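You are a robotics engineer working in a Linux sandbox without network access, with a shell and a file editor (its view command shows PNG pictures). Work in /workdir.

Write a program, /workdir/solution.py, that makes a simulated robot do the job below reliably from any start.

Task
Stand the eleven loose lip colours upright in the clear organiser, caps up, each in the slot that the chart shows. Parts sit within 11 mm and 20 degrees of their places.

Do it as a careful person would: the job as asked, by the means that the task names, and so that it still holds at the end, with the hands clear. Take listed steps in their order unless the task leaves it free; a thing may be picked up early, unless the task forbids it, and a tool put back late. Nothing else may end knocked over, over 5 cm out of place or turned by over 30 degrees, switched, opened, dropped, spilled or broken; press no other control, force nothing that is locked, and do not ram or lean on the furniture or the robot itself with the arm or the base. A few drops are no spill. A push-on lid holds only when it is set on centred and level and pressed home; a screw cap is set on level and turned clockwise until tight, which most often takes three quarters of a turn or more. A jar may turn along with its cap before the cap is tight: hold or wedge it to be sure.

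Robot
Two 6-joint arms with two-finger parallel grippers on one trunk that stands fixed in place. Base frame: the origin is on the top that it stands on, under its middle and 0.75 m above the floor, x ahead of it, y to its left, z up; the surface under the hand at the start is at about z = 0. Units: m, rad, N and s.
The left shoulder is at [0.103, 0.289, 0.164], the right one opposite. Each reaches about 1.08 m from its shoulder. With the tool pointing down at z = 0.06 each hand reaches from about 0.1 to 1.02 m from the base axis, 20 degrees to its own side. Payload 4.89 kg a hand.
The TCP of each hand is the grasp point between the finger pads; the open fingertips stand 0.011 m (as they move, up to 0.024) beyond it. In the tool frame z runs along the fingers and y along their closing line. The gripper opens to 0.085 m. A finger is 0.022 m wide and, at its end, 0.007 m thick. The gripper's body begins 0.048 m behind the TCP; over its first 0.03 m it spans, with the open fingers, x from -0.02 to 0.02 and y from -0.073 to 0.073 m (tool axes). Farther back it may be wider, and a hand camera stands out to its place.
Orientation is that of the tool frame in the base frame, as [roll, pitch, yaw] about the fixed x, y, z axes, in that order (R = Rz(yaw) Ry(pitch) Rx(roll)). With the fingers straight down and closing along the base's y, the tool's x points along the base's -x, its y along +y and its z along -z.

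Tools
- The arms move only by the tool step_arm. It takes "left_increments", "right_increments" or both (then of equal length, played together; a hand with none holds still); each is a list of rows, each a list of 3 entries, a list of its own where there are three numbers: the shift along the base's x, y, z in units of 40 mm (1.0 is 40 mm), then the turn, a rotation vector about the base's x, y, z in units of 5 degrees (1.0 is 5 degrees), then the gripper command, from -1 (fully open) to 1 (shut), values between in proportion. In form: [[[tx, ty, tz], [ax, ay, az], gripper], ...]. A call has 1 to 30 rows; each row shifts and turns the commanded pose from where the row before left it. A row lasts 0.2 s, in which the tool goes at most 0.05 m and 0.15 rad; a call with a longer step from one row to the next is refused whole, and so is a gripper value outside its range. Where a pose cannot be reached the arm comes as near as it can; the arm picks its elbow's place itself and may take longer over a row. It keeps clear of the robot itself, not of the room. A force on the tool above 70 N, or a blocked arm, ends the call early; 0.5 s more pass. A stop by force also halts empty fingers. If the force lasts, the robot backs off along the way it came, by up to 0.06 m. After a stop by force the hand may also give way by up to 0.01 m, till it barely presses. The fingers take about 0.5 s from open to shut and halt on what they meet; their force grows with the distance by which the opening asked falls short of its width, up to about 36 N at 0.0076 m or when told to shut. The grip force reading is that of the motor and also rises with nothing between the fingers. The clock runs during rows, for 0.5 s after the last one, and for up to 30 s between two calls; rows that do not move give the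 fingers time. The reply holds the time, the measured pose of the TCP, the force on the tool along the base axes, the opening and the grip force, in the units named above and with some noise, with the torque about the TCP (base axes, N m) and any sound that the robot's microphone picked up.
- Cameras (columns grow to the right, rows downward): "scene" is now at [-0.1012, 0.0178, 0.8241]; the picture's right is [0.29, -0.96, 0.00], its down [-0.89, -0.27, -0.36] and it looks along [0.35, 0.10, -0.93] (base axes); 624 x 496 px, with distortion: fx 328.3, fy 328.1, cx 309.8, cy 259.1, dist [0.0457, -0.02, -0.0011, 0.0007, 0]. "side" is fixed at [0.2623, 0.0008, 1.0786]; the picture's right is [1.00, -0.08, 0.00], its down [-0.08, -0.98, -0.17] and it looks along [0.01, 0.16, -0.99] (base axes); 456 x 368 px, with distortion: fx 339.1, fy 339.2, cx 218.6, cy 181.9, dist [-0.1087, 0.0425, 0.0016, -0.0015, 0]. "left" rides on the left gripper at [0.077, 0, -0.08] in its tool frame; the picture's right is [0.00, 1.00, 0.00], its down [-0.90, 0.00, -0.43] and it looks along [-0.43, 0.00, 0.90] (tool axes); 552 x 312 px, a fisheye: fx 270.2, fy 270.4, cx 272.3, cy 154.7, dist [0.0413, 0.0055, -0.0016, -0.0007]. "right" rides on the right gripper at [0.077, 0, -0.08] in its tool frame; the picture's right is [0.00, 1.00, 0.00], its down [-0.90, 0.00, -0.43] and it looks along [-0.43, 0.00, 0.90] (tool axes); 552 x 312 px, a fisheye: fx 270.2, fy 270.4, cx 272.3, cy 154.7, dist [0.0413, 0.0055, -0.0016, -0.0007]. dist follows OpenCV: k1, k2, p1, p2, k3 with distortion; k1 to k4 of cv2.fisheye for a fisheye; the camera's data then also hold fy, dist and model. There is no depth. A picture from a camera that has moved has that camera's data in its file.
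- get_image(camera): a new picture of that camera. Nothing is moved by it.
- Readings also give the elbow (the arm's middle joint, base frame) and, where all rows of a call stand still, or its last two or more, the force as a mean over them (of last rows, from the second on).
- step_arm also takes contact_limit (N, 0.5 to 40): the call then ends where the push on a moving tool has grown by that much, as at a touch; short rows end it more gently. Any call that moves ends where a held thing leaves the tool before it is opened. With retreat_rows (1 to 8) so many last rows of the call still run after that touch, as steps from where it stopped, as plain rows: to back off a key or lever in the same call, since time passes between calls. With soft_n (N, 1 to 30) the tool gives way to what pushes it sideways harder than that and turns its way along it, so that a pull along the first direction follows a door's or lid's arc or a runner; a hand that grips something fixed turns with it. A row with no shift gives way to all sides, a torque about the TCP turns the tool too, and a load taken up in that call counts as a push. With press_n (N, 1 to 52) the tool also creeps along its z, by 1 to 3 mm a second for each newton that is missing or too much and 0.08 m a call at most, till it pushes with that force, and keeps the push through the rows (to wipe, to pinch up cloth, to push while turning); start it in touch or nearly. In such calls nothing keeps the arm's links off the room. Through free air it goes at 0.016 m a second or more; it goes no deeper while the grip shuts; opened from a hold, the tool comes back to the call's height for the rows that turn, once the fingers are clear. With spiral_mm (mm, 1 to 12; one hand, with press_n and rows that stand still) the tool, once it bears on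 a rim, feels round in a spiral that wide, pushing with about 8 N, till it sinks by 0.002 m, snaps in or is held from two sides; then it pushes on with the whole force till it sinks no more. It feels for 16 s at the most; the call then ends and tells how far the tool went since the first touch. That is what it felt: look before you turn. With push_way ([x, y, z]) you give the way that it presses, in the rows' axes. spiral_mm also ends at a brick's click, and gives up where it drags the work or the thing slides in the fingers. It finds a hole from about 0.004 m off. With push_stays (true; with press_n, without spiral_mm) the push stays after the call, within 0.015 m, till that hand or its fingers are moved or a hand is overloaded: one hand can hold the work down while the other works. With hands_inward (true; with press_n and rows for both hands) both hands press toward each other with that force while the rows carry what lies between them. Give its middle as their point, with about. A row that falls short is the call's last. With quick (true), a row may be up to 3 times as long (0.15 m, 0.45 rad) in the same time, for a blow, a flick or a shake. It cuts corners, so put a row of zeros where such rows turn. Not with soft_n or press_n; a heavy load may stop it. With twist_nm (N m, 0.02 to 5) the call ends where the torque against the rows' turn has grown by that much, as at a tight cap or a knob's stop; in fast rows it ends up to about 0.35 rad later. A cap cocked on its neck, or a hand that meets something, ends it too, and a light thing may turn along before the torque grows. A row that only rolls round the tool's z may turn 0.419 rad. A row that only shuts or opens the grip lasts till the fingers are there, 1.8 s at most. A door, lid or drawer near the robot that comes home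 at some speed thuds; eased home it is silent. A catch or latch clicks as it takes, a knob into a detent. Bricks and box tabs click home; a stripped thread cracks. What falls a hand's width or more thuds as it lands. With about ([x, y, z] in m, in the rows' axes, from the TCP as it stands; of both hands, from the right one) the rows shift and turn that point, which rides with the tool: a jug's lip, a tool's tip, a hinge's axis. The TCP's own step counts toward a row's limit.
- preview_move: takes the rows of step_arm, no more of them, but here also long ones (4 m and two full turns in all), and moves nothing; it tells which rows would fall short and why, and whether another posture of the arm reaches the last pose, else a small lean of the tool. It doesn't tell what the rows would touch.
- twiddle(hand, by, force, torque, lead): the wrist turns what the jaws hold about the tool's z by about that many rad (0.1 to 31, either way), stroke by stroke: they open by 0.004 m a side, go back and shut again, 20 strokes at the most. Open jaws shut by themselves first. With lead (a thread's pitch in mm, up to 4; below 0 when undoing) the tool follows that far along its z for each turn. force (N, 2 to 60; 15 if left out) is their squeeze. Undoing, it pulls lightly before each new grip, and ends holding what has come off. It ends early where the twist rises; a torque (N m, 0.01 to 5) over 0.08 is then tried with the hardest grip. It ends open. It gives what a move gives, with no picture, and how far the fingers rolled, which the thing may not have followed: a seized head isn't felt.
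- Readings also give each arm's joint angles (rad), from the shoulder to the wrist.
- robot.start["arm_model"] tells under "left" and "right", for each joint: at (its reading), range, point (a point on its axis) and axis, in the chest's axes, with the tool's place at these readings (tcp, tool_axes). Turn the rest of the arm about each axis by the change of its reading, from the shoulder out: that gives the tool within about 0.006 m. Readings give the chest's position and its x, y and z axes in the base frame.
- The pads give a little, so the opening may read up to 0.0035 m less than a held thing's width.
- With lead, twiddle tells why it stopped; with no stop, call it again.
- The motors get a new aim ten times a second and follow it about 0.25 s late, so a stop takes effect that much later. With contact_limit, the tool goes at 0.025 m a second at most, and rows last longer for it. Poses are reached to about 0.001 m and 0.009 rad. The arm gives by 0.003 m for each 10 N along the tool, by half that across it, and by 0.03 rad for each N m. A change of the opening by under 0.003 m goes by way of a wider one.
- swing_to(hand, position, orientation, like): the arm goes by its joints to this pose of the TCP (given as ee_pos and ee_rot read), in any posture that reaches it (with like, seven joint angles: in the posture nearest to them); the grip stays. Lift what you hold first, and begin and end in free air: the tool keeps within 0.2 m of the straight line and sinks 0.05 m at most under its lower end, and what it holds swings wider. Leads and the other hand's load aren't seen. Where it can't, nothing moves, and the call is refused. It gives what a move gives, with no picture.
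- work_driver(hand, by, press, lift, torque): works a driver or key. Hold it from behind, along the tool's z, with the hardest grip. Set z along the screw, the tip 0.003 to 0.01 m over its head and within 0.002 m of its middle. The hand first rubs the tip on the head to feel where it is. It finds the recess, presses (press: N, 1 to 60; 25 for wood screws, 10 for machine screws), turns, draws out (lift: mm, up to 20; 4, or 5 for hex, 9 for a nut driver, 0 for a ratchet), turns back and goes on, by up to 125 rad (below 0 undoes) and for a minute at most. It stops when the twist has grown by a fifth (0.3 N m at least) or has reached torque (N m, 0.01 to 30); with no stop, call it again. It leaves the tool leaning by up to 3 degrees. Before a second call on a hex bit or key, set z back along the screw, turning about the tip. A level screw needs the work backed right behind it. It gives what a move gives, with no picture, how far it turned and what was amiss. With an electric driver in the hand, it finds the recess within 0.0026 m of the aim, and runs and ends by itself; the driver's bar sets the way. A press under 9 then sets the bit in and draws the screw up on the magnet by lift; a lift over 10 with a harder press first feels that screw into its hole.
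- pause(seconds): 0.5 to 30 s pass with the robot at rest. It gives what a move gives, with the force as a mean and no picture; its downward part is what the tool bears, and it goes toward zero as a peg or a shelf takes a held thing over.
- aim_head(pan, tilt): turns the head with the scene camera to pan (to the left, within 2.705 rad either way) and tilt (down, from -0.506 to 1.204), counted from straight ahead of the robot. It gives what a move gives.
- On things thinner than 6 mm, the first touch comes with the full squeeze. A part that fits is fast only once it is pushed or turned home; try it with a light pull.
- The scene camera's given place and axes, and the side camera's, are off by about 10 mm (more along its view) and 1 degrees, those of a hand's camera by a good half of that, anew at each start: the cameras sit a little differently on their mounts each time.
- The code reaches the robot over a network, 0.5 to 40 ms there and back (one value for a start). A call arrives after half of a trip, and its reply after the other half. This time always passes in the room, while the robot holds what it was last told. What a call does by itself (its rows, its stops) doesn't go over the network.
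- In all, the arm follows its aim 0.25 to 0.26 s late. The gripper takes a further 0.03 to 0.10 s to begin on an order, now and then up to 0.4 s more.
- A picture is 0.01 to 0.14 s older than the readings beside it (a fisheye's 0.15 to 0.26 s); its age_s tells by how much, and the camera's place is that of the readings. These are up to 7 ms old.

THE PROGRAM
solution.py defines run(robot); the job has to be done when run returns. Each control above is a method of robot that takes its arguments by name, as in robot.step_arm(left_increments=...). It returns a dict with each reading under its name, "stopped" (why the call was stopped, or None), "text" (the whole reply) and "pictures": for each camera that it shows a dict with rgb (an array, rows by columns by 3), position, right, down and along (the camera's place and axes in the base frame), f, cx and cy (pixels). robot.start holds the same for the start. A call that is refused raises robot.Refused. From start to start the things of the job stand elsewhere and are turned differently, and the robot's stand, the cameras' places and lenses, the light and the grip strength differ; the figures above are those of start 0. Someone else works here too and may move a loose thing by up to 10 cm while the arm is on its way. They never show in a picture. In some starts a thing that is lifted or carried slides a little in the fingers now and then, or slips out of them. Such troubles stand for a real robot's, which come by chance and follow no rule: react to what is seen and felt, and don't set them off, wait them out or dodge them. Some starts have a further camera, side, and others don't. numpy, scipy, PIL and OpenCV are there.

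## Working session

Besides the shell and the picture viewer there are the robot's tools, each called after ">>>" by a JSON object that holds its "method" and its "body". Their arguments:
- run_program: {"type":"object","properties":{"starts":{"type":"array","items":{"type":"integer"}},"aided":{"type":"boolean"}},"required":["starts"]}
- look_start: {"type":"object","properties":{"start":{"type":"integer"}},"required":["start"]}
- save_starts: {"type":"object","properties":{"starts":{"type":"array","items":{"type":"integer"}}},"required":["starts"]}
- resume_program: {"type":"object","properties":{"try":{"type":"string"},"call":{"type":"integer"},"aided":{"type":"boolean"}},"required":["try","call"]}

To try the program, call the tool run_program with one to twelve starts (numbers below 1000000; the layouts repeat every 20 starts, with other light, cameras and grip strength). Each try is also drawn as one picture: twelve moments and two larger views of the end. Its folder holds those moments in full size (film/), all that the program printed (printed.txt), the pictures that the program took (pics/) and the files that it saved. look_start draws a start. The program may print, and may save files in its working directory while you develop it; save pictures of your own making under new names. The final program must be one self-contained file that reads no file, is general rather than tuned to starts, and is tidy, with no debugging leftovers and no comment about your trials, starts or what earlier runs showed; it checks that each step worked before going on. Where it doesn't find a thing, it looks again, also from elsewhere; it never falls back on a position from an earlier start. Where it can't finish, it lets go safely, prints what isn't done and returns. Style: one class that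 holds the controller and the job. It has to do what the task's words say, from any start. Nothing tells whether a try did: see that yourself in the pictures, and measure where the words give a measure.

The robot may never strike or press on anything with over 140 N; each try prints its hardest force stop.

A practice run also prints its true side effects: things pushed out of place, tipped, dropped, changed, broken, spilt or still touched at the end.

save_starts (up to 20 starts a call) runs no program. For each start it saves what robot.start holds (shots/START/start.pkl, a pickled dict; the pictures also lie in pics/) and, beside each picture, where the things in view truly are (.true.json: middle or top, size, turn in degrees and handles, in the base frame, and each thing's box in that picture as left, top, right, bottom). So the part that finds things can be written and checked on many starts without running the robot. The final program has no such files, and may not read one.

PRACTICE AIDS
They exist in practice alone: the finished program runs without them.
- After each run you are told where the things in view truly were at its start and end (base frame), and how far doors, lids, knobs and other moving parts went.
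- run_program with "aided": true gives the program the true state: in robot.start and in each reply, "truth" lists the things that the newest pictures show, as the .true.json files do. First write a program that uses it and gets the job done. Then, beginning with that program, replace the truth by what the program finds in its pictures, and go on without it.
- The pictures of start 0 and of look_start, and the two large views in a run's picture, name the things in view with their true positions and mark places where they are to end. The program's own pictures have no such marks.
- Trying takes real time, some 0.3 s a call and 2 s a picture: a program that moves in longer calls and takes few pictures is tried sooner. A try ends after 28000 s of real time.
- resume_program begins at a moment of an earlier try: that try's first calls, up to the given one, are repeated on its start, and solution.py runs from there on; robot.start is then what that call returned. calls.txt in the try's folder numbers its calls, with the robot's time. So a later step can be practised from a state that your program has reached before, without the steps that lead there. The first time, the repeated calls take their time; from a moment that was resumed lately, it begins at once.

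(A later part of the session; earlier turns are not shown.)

```bash
cd /workdir && ls && ls dev && cat mk.sh && wc -l dev/*.py && sed -n 1,420p dev/main.py
```

```text
__pycache__
aid1.py
base1.py
dev
explib.py
fit0.py
m.py
m2.py
mk.sh
mont.py
off.py
pics
runs
shots
solution.py
start0
t.py
t2.py
t_hover.py
t_sight.py
tmp
up.py
vis0.py
hbase.py
hdata.py
hreach.py
main.py
v1.py
v2.py
#!/bin/bash
cd /workdir; cat dev/main.py > solution.py; for h in "$@"; do cat dev/$h.py >> solution.py; done; python -m py_compile solution.py
   42 dev/hbase.py
   20 dev/hdata.py
   10 dev/hreach.py
 1086 dev/main.py
  156 dev/v1.py
   97 dev/v2.py
 1411 total
"""Stand the eleven loose lip colours in the clear organiser, caps up, as the chart shows.

The right arm is parked and the left one does the work, guided by its hand camera. A lying
tube is first laid on a free part of the desk, then taken by its cap with the hand at 45 degrees,
so that a quarter turn of the hand stands it up. Every move is checked beforehand against a model
of the hand and of the things seen, and every step is checked afterwards.

A pose is [x, y, z, yaw, tilt]: the TCP in metres, then degrees. At tilt 0 the fingers point down;
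a positive tilt swings them toward the yaw direction, with the camera underneath.
A tone is (brightness, red, blue), as logarithms relative to the bare desk.
"""
from copy import copy
from functools import lru_cache
from itertools import islice, product
from types import SimpleNamespace

import cv2
import numpy as np
from scipy.ndimage import map_coordinates
from scipy.optimize import least_squares, linear_sum_assignment
from scipy.spatial.distance import cdist
from scipy.spatial.transform import Rotation

# Diameter, length and height of the seam under the cap, then the coloured bands from the foot up:
# from, to, width (all in mm) and tone.
TUBES = {
    "red and white lipstick": (20, 73, 28, [(0, 28, 20, -.35, .53, -.04), (28, 73, 20, .08, .01, 0)]),
    "black lipstick": (19, 69, 26, [(0, 69, 19, -1.4, 0, .02)]),
    "yellow gloss": (22, 83, 49, [(6, 48, 15.5, -.06, .13, -.28), (48, 78, 15.5, -.03, .12, -.27)]),
    "pale pink gloss": (18, 80, 50, [(3.5, 48.5, 14, 0, .1, .01), (48.5, 73.5, 12, -.05, .08, .03)]),
    "lilac gloss": (18, 95, 63.5, [(1.5, 18.5, 15, -.3, .085, .04), (18.5, 96.5, 17.5, -.35, .075, .18)]),
    "grey gloss": (17, 97, 34, [(11, 25.5, 6, -.52, .26, -.04), (25.5, 33, 16.5, -.52, .52, -.08),
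                                (33, 96.5, 17, -.18, .02, .04)]),
    "rose gloss": (13, 95, 61.5, [(1, 39, 13, -.5, .53, -.01), (39, 62, 13, -.29, .26, 0),
                                  (62, 96, 13, -.11, .12, -.04)]),
    "mauve gloss": (15, 100, 64, [(7.5, 64, 11.5, -.18, .19, .055), (64, 101, 15, .04, .03, -.05)]),
    "coral gloss": (14, 97, 59.5, [(7, 59, 11.5, -.3, .38, -.045), (59, 97, 14, -.15, .07, -.09)]),
    "nude gloss": (13, 118, 75.5, [(0, 75.5, 13, -.13, .21, -.075), (75.5, 118, 13, -.14, .2, -.09)]),
    "cherry gloss": (15, 100, 64, [(7.5, 64, 11.5, -.37, .41, .005), (64, 101, 15, .02, .03, -.05)]),
}

# The organiser: four rows of six slots under a rim that rises toward the back.
PITCH = np.array([.02588, .02616])
FRONT_RIM, RIM_RISE = .0177, .461
SLOT_FLOORS = (.003, .008)
BACK_ROW_TOPS = {2: .119, 3: .149}

# The chart: its lean, the width of a cell, the spans of the front and the second row up its face,
# and the tones of each drawing in two stretches above the foot of its cell.
CHART_LEAN, CHART_CELL = 71, .0517
CHART_ROWS = ((.09, .205), (.221, .339))
CHART_HEIGHTS = np.r_[np.linspace(.016, .028, 5), np.linspace(.038, .047, 5)]
DRAWINGS = {
    "red and white lipstick": (-.15, .5, -.06, .15, .08, -.02),
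    "black lipstick": (-1.16, .05, 0, -1.17, .05, 0),
    "yellow gloss": (-.27, .26, -.8, -.2, .23, -.75),
    "pale pink gloss": (.08, .22, .07, .05, .22, .07),
    "lilac gloss": (-.08, .1, .14, -.1, .1, .19),
    "grey gloss": (-.4, .48, -.06, -.02, .15, .06),
    "rose gloss": (-.4, .6, 0, -.24, .35, .01),
    "mauve gloss": (-.3, .41, .13, -.3, .4, .13),
    "coral gloss": (-.39, .72, -.09, -.38, .71, -.09),
    "nude gloss": (.03, .24, -.06, .03, .24, -.06),
    "cherry gloss": (-.66, .95, .09, -.67, .96, .09),
}

# The hand, in the tool frame.
FULL_OPENING = .085
PAD_HALF, PAD_TIP = .011, .0243
PAD_CORNER = np.array([-PAD_HALF, 0, PAD_TIP])
CAMERA = np.array([.077, 0, -.08])
SIGHT = np.array([-.32, 0, .947])
FINGER_BOXES = np.array([[(-.011, 0, -.014), (.011, .0072, PAD_TIP)], [(-.0075, 0, -.014), (.0075, .0135, .0185)],
                         [(-.014, -.002, -.034), (.014, .034, -.013)]])
BODY_BOXES = np.array([[(-.02, -.073, -.085), (.02, .073, -.034)], [(-.056, -.04, -.14), (.065, .04, -.068)],
                       [(.06, -.018, -.1), (.096, .018, -.062)], [(-.045, -.045, -.3), (.045, .045, -.14)]])
WRIST_BACK, WRIST_LINK, WRIST_SIDE, WRIST_RADIUS = .242, .1, .134, .058
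POST = np.array([-.08, 0])

# Free play of the open fingers round a tube, and the lengths of rows for free, close and feeling moves.
GRIP_PLAY, RELEASE_PLAY = .012, .004
BRISK, CAREFUL, FEELING = .035, .01, .0015
# Places where a tube may be laid for the grip on its cap (ahead and left of the organiser), and places
# on which the search for a missing tube looks.
STAGES = list(product((.05, .07, .025, -.02), (.19, .24, .15, .29)))
SEARCH_SPOTS = [(-.09, .28), (-.09, .06), (-.09, -.16), (.03, .22), (-.22, .14), (-.22, -.1), (.03, -.2), (-.02, 0)]
# How high the hand keeps over the desk while a tube may stand unseen on it, and otherwise.
HIGH_HEADROOM, LOW_HEADROOM = .085, .02
SEAT_YAWS = np.arange(-80, 81, 5.)

UP = np.array([0, 0, 1.])
TONES = np.array([[1 / 3, 1 / 3, 1 / 3], [1, -1, 0], [0, -1, 1]], np.float32)


def heading(degrees):
    angle = np.radians(degrees)
    return np.stack([np.cos(angle), np.sin(angle), 0 * angle], -1)


def bearing(vector):
    return np.degrees(np.arctan2(vector[..., 1], vector[..., 0]))


def unit(vector):
    return vector / (np.linalg.norm(vector, axis=-1, keepdims=True) + 1e-12)


def tool_axes(yaw, tilt):
    turn = Rotation.from_euler("ZY", np.stack([yaw, np.negative(tilt)], -1), degrees=True)
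    return turn.as_matrix() * [-1, 1, -1]


def shifted(pose, shift):
    return np.r_[pose[:3] + shift, pose[3:]]


def sample(image, pixels):
    return cv2.remap(image, pixels.astype(np.float32), None, cv2.INTER_LINEAR)


def likeness(tone, wanted):
    """How well a tone agrees with the wanted one, from 0 to 1."""
    colour = np.abs(wanted[1:])
    error = (tone - wanted) / np.r_[.25 + .15 * abs(wanted[0]), .025 + .16 * colour + .04 * colour.max() - .02 * wanted[0]]
    return np.exp(-.5 * (error ** 2).sum(-1))


def contrast(difference):
    """How distinct a difference of tones is, from 0 to 1."""
    size = np.linalg.norm(difference / [.2, .06, .06], axis=-1)
    return size / (size + .7)


class LipColourJob:
    """The controller and the job. A step that fails raises RuntimeError, and the job takes it up anew."""

    def __init__(self, robot):
        self.robot = robot
        self.readings = dict(robot.start)
        self.base = np.array(robot.start["arm_model"]["left"]["point"][0]) * [1, 1, 0]
        self.opening = {"left": FULL_OPENING, "right": FULL_OPENING}
        self.mount = np.zeros(6)
        self.desk_tint = None
        self.organiser = None
        self.chart = None
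        self.headroom = HIGH_HEADROOM
        self.held = None
        self.tubes = []
        for name, (diameter, length, seam, bands) in TUBES.items():
            self.tubes.append(SimpleNamespace(
                name=name, radius=diameter / 2e3, length=length / 1e3, seam=seam / 1e3,
                bands=np.array(bands) / [1e3, 1e3, 1e3, 1, 1, 1],
                foot=None, axis=None, slot=None, placed=False, ruled_out=[], failures=0))

    # ------------------------------------------------------------------ moving

    def tool(self, hand="left"):
        """The measured place and axes of the tool."""
        axes = Rotation.from_euler("xyz", self.readings[hand + "_ee_rot"]).as_matrix()
        return np.array(self.readings[hand + "_ee_pos"]), axes

    def pose(self, hand="left"):
        """The measured pose, with the yaw wound up as far as the wrist is."""
        place, axes = self.tool(hand)
        yaw, pitch, _ = Rotation.from_matrix(axes * [-1, 1, -1]).as_euler("ZYX", degrees=True)
        joints = np.degrees(self.readings[hand + "_joint angles"])
        wound = (joints[-1] - joints[0]) * (1 if hand == "left" else -1)
        return np.r_[place, yaw + 360 * round((wound - yaw) / 360), -pitch]

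    @staticmethod
    def subdivide(path, step, turn):
        """Poses in small steps along a path, with a rest at each corner."""
        poses = []
        for a, b in zip(path, path[1:]):
            count = np.ceil(max(np.linalg.norm(b[:3] - a[:3]) / step, np.linalg.norm(b[3:] - a[3:]) / turn))
            poses += list(np.linspace(a, b, int(count) + 1)) if count else []
        return np.array(poses or path[:1])

    def grip_command(self, hand):
        return float(np.clip(1 - 2 * self.opening[hand] / FULL_OPENING, -1, 1))

    def rows(self, path, step, turn, hand="left"):
        poses = self.subdivide([self.pose(hand)] + list(path), step, turn)
        axes = tool_axes(poses[:, 3], poses[:, 4])
        axes[0] = self.tool(hand)[1]
        return [[((b[:3] - a[:3]) / .04).tolist(),
                 (Rotation.from_matrix(new @ old.T).as_rotvec(degrees=True) / 5).tolist(), self.grip_command(hand)]
                for a, b, old, new in zip(poses, poses[1:], axes, axes[1:])]

    def play(self, rows, hand="left", **options):
        """Play rows; tell whether they were stopped, and notice a tube that has gone."""
        stopped = None
        for first in range(0, len(rows), 30):
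            reply = self.robot.step_arm(**{hand + "_increments": rows[first:first + 30]}, **options)
            self.readings.update(reply)
            stopped = reply["stopped"]
            if stopped:
                break
        if self.held and not self.has(self.held.tube):
            tube, self.held = self.held.tube, None
            tube.foot = None
            raise RuntimeError(f"the {tube.name} left the fingers")
        return bool(stopped)

    def move(self, path, step=BRISK, hand="left"):
        self.play(self.rows(path, step, 7, hand), hand)
        error = self.pose(hand) - path[-1]
        if np.linalg.norm(error[:3]) > .008 or np.abs(error[3:]).max() > 3:
            raise RuntimeError(f"the {hand} arm did not get where it was sent")

    def slide(self, *legs, **options):
        """Shift the tool without turning it; each leg is a shift and the length of its rows."""
        rows = []
        for shift, step in legs:
            count = max(int(np.ceil(np.linalg.norm(shift) / step)), 1)
            rows += [[(shift / count / .04).tolist(), [0, 0, 0], self.grip_command("left")]] * count
        return self.play(rows, **options)

    def set_opening(self, width):
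        if width != self.opening["left"]:
            self.opening["left"] = width
            self.play([[[0, 0, 0], [0, 0, 0], self.grip_command("left")]])

    def has(self, tube):
        return abs(self.readings["left_grip_width"] - 2 * tube.radius) < .0035

    def objection(self, path):
        """Why the arm could not follow a path; empty where it can."""
        rows = next((rows for rows in (self.rows(path, step, 300 * step) for step in (.03, .05, .08, .15, .3))
                     if len(rows) <= 30), None)
        try:
            text = self.robot.preview_move(left_increments=rows)["text"] if rows else ""
        except self.robot.Refused:
            return "refused"
        return text if "short" in text else ""

    # ------------------------------------------------------------------ keeping clear

    @staticmethod
    def hand_boxes(opening):
        finger = FINGER_BOXES + [0, opening / 2, 0]
        return np.concatenate([finger, np.sort(finger * [1, -1, 1], axis=1), BODY_BOXES])

    @staticmethod
    def tube_balls(foot, axis, radius, length, margin=0):
        """A tube as balls (x, y, z, radius): a string along its axis and a ring at either end."""
        string = foot + np.linspace(radius, length - radius, int(length / .005))[:, None] * axis
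        across = unit(np.cross(axis, [.6, .5, .62]))
        ring = heading(np.arange(0, 360, 36)) @ [across, np.cross(axis, across), axis] * (radius - .002)
        rings = np.vstack([foot + .002 * axis + ring, foot + (length - .002) * axis + ring])
        return np.vstack([np.insert(string, 3, radius + margin, 1), np.insert(rings, 3, .002 + margin, 1)])

    def on_rim(self, row, column, organiser=None):
        """Points of the rim's plane, counted in slots from the front and from the left."""
        x, y, yaw, rise = self.organiser if organiser is None else organiser
        back, left = np.asarray(row)[..., None] * PITCH[0], (3 - np.asarray(column)[..., None]) * PITCH[1]
        return [x, y, FRONT_RIM + rise] + back * (heading(yaw) + RIM_RISE * UP) + left * heading(yaw + 90)

    def slot_floor(self, slot):
        return np.r_[self.on_rim(slot[0] + .5, slot[1] + .5)[:2], SLOT_FLOORS[slot[0]]]

    def balls_of(self, tube, margin=0):
        return self.tube_balls(tube.foot, tube.axis, tube.radius, tube.length, margin)

    def organiser_balls(self):
        """The organiser and the tubes in its back rows."""
        grid = np.array([(i, j) for i in range(13) for j in range(19) if i % 3 == 0 or j % 3 == 0]) / 3
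        rim = self.on_rim(*grid.T)
        wall = rim[(grid[:, 0] == 0) | (grid[:, 1] % 6 == 0)] * [1, 1, .5]
        balls = [np.insert(np.vstack([rim, wall]), 3, .002, 1)]
        for (row, top), column in product(BACK_ROW_TOPS.items(), range(6)):
            foot = self.on_rim(row + .5, column + .5)
            balls.append(self.tube_balls(foot, UP, .009, top - foot[2], .002))
        return np.vstack(balls)

    def fixed_balls(self):
        """The organiser and the clutter at both ends of the desk."""
        x, y = self.organiser[:2]
        books = [(x + ahead, y + .44 + left, 0, .03) for ahead, left in product(np.arange(-.12, .16, .025), (0, .04, .08))]
        toys = [(x + ahead, y - .43, .06, .07) for ahead in np.arange(-.04, .2, .04)]
        return np.vstack([self.organiser_balls(), books, toys])

    def obstacles(self, but=None):
        return np.vstack([self.fixed_balls()] + [
            self.balls_of(tube, 0 if tube.placed else .004 if tube.axis[2] > .5 else .001) for tube in self.tubes
            if tube.foot is not None and tube is not but and not (self.held and tube is self.held.tube)])

    def wrist(self, poses):
        """Centres of balls that cover the wrist's links, and the direction that the arm points in."""
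        along = tool_axes(poses[:, 3], poses[:, 4])[:, :, 2]
        centre = poses[:, :3] - WRIST_BACK * along
        span = np.linalg.norm((centre - self.base)[:, :2], axis=1)
        pointing = bearing(centre - self.base) + np.degrees(np.arcsin(np.minimum(WRIST_SIDE / span, 1)))
        side = heading(pointing + 90)
        link = WRIST_LINK * unit(np.cross(side, along))
        return np.stack([centre + k * link + j * WRIST_SIDE * side
                         for k, j in ((0, 0), (.5, 0), (1.2, 0), (1, .5), (1, 1))], 1), pointing

    def reach(self, poses):
        """Roughly how far each pose is inside the arm's reach: off both bases and the post between them,
        short of full stretch and of the wrist's end stop."""
        centres, pointing = self.wrist(poses)
        own, other, post = [np.linalg.norm(centres[..., :2] - axis, axis=2)
                            for axis in (self.base[:2], self.base[:2] * [1, -1], POST)]
        return np.min([own[:, 0] - .21 - .5 * np.maximum(.33 - centres[:, 0, 2], 0), other.min(1) - .11,
                       post.min(1) - .1, .81 - own[:, -1], (170 - np.abs(poses[:, 3] - pointing)) / 500], 0)

    def clearance(self, poses, opening, balls, held=None, floor=-1):
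        """For each pose, how far the hand, the wrist and a held tube stay from the balls, the chart and a floor."""
        places, axes = poses[:, :3], tool_axes(poses[:, 3], poses[:, 4])
        boxes = self.hand_boxes(opening)
        gaps = np.full(len(poses), .03)
        local = (balls[None, :, :3] - places[:, None]) @ axes
        for low, high in boxes:
            pose, ball = np.nonzero(np.abs(local[..., 2] - (low[2] + high[2]) / 2)
                                    < (high[2] - low[2]) / 2 + balls[:, 3] + .03)
            outside = np.maximum(low - local[pose, ball], local[pose, ball] - high)
            distance = np.linalg.norm(np.maximum(outside, 0), axis=1) + np.minimum(outside.max(1), 0)
            np.minimum.at(gaps, pose, distance - balls[ball, 3])
        centres = self.wrist(poses)[0]
        radii = np.full(centres.shape[1], WRIST_RADIUS)
        if held:
            own = self.tube_balls(held.foot, held.axis, held.tube.radius, held.tube.length)
            centres = np.hstack([centres, places[:, None] + own[:, :3] @ axes.transpose(0, 2, 1)])
            radii = np.r_[radii, own[:, 3]]
        apart = np.array([(cdist(group, balls[:, :3]) - balls[:, 3]).min(1) for group in centres])
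        gaps = np.minimum(gaps, (apart - radii).min(1))
        corners = np.array([corner for box in boxes for corner in product(*box.T)])
        points = np.hstack([centres, places[:, None] + corners @ axes.transpose(0, 2, 1)])
        radii = np.r_[radii, np.zeros(len(corners))]
        x, y, yaw = self.chart[:3] if self.chart is not None else self.organiser[:3] + [.125, 0, 0]
        facing = np.cos(np.radians(CHART_LEAN)) * UP - np.sin(np.radians(CHART_LEAN)) * heading(yaw)
        gaps = np.minimum(gaps, ((points - [x, y, 0]) @ facing - radii).min(1) - .008)
        return np.minimum(gaps, (points[..., 2] - radii).min(1) - floor)

    def room(self, poses, opening, balls, held=None, floor=-1):
        """The clearance of poses, or -1 for those out of reach."""
        poses = np.array(poses)
        return np.where(self.reach(poses) > 0, self.clearance(poses, opening, balls, held, floor), -1)

    def finger_gap(self):
        return 2 * self.held.tube.radius if self.held else self.opening["left"]

    def is_clear(self, path, balls):
        """A path has to keep 8 mm from everything, though near its ends it may be as close as they are."""
        poses = self.subdivide(path, .008, 4)
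        reach = self.reach(poses)
        if reach.min() < min(reach[0], reach[-1], 0) - .002:
            return False
        gaps = self.clearance(poses, self.finger_gap(), balls, self.held, self.headroom)
        travel = np.r_[0, np.cumsum(np.linalg.norm(np.diff(poses, axis=0) * [1, 1, 1, .002, .002], axis=1))]
        needed = np.minimum(gaps[0] + .05 * np.maximum(travel - .02, 0), max(gaps[-1], 0) + .05 * (travel[-1] - travel))
        return (gaps >= np.minimum(needed, .008) - .001).all()

    def route(self, goal, then=()):
        """The lowest clear way to a pose, from which the arm can go on through the poses given; or None."""
        here, balls, lane = self.pose(), self.obstacles(), self.organiser[0] - .06
        direct = []
        for lift, detour in product((0, .02, .045, .08, .13, .2), range(4)):
            height = max(here[2], goal[2]) + lift
            first, last = shifted(here, (height - here[2]) * UP), shifted(goal, (height - goal[2]) * UP)
            middle = (first + last) / 2
            between = ([], [np.r_[first[:3], middle[3], last[4]]], [np.r_[lane, middle[1:]]],
                       [np.r_[lane, first[1:]], np.r_[lane, last[1:]]])[detour]
            direct.append([first] + between + [last, goal])
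        roundabout = [[shifted(here, lift * UP), np.r_[.32, y, .24, here[3], 0], np.r_[.32, y, .24, goal[3], 0],
                       shifted(goal, lift * UP), goal] for lift, y in product((.06, .12), (0, .12))]
        for paths in (direct, roundabout):
            for path in islice((path for path in paths if self.is_clear([here] + path, balls)), 2):
                objection = self.objection(path + list(then))
                if not objection:
                    return path
                if "no clear posture" in objection:
                    return None
        return None

    def travel(self, goal, then=()):
        path = self.route(goal, then)
        if path:
            self.move(path)
        return bool(path)

    # ------------------------------------------------------------------ seeing

    def look(self):
        """Let the arm settle and take a picture with the left hand's camera."""
        self.readings.update(self.robot.pause(seconds=.5))
        picture = self.robot.get_image(camera="left")["pictures"]["left"]
        return self.develop(picture, *self.tool(), self.readings["left_grip_width"])

    def develop(self, picture, place, axes, opening):
        logs = np.log(cv2.GaussianBlur(picture["rgb"].astype(np.float32), (0, 0), .6) + 8)
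        view = SimpleNamespace(
            origin=np.array(picture["position"]), tool=(place, axes), opening=opening, grey=logs.mean(2),
            axes=Rotation.from_matrix(np.array([picture[k] for k in ("right", "down", "along")]).T).as_matrix(),
            focal=np.array([picture["f"], picture["fy"]]), centre=np.array([picture["cx"], picture["cy"]]),
            distortion=np.array(picture["dist"], float))
        self.mask_fingers(view)
        tone = view.raw = logs @ TONES.T
        if self.desk_tint is None:
            self.desk_tint = np.median(tone[:150, 100:-100, 1:].reshape(-1, 2), 0)
        desk = view.valid * np.exp(-(((tone[..., 1:] - self.desk_tint) / .08) ** 2).sum(2))
        level = np.median(view.grey[desk >= min(.4, desk.max())])
        desk = desk * np.exp(-((view.grey - level - .15) / .5) ** 2)
        sums = cv2.resize(np.dstack([tone * desk[..., None], desk]).astype(np.float32), None, fx=.125, fy=.125,
                          interpolation=cv2.INTER_AREA)
        sums = cv2.GaussianBlur(sums, (0, 0), 3) + .01 * np.r_[level, self.desk_tint, 1]
        view.tone = (tone - cv2.resize(sums[..., :3] / sums[..., 3:], tone.shape[1::-1])).astype(np.float32)
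        return view

    def mask_fingers(self, view):
        view.valid = np.ones(view.grey.shape, np.float32)
        lattice = np.array(list(product((0, .5, 1), repeat=3)))
        for low, high in self.hand_boxes(view.opening)[:7]:
            self.hide(view, view.tool[0] + (low + lattice * (high - low)) @ view.tool[1].T)
        view.valid = cv2.erode(view.valid, np.ones((5, 5)))

    def hide(self, view, points):
        cv2.fillConvexPoly(view.valid, cv2.convexHull(self.project(view, points).astype(np.int32)), 0)
```

```bash
cd /workdir && cat dev/hbase.py && cat off.py
```

```text
# ======================= DEBUG HARNESS =======================
import pickle, time
TRUE={'red and white lipstick':('red and white lipstick',30),'black lipstick':('black lipstick',28),'yellow gloss':('yellow lip gloss',58),'pale pink gloss':('blush pink lip gloss',60),'lilac gloss':('lilac lip gloss',72),'grey gloss':('grey lip gloss',44),'rose gloss':('rose lip gloss',70),'mauve gloss':('spare mauve lip gloss',73),'coral gloss':('coral lip gloss',69),'nude gloss':('slim nude lip gloss',84),'cherry gloss':('spare cherry lip gloss',73)}
def true_rod(T,name):
    n,bl=TRUE[name]; t=T.get(n)
    if t is None: return None
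    w=T.get(n+' wand') or T.get(n+' cap'); c=np.array(t['centre']); tl=np.radians(t['tilt'])
    if t['tilt']>=85: u=heading(t['yaw']-90.)
    elif t['tilt']<=1: u=UP
    elif w is not None:
        d=unit(np.array(w['centre'])-c); u=unit(d*[1,1,0])*np.sin(tl)+UP*np.cos(tl)
    else: u=heading(t['yaw']-90.)*np.sin(tl)+UP*np.cos(tl)
    return c-u*bl/2e3,u
class Spy:
    def __init__(s,robot): s.r=robot; s.start=robot.start; s.Refused=robot.Refused; s.T={}; s.fresh={}; s.last=None; s.log=open('log.txt','w',buffering=1); s.np=0
    def __getattr__(s,k):
        f=getattr(s.r,k)
        def g(**a):
            r=f(**a); s.last=r
            if k=='get_image':
                s.fresh={t['name']:t for t in r.get('truth',[])}; s.T.update(s.fresh)
            if k=='preview_move':
                s.np+=1
                if 'short' in r['text']: print('   preview',r['text'][:150],file=s.log)
            elif r.get('stopped') or 'heard' in r['text']: print('   stop',(r.get('stopped') or '')[:110],[l for l in r['text'].split('\n') if 'heard' in l],file=s.log)
            return r
        return g
class Debug(LipColourJob):
    def __init__(s,robot):
        super().__init__(Spy(robot)); s.n=0; s.tag='x'; s.t0=time.time()
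    def say(s,*a): print('%6.1f %4.0f'%(s.readings['clock'],time.time()-s.t0),*a,file=s.robot.log)
    def look(s):
        v=super().look(); s.n+=1; import sys
        who=[sys._getframe(i).f_code.co_name for i in (1,2)]; who=who[1] if who[0]=='look_at' else who[0]
        r=dict(s.robot.last); r['state']={k:x for k,x in s.readings.items() if k not in('pictures','text','truth','arm_model')}
        r['job']=dict(mount=s.mount,organiser=s.organiser,chart=s.chart,tint=s.desk_tint,tubes={t.name:(t.foot,t.axis,t.placed,t.slot) for t in s.tubes},held=s.held and (s.held.tube.name,s.held.foot,s.held.axis))
        pickle.dump(r,open(f'{s.n:03d}_{s.tag}_{who}.pkl','wb')); s.say('look',s.n,who,np.round(s.pose(),3).tolist()); return v
    def fit_organiser(s,views):
        r=super().fit_organiser(views); s.say('organiser %.2f'%r[0],np.round(r[1],4),np.round(r[2][:3]*1e3,1),np.round(np.degrees(r[2][3:]),2)); return r
    def find_chart(s,view):
        r=super().find_chart(view); s.say('chart %.2f'%r[0],np.round(r[1],4),s.robot.T.get('lip colour chart',{}).get('centre')); return r
import sys,pickle,glob,time,re
src=open('/workdir/dev/main.py').read()
hb=open('/workdir/dev/hbase.py').read()
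exec(src); exec(hb[:hb.index('class Spy')])
NS=SimpleNamespace
START=pickle.load(open('/workdir/shots/0/start.pkl','rb'))
def job(cls=None):
    return (cls or LipColourJob)(NS(start=START))
def load(j,f):
    r=pickle.load(open(f,'rb')); j.readings.update(r['state'])
    v=j.develop(r['pictures']['left'],*j.tool(),j.readings['left_grip_width']); v.rgb=r['pictures']['left']['rgb']; v.T={t['name']:t for t in r.get('truth',[])}; v.job=r.get('job'); v.f=f
    return v
def files(d,pat=''): return sorted(glob.glob(f'{d}/*{pat}*.pkl'))
GOOD=sorted(glob.glob('/workdir/runs/014_*')+glob.glob('/workdir/runs/015_*'))
CAL=pickle.load(open('/workdir/tmp/cal2.pk','rb'))
def ready(d,cls=None):
    j=job(cls); d=d if d.startswith('/') else '/workdir/'+d
    if d in CAL: j.organiser,j.mount,j.desk_tint=CAL[d]
    return j
```

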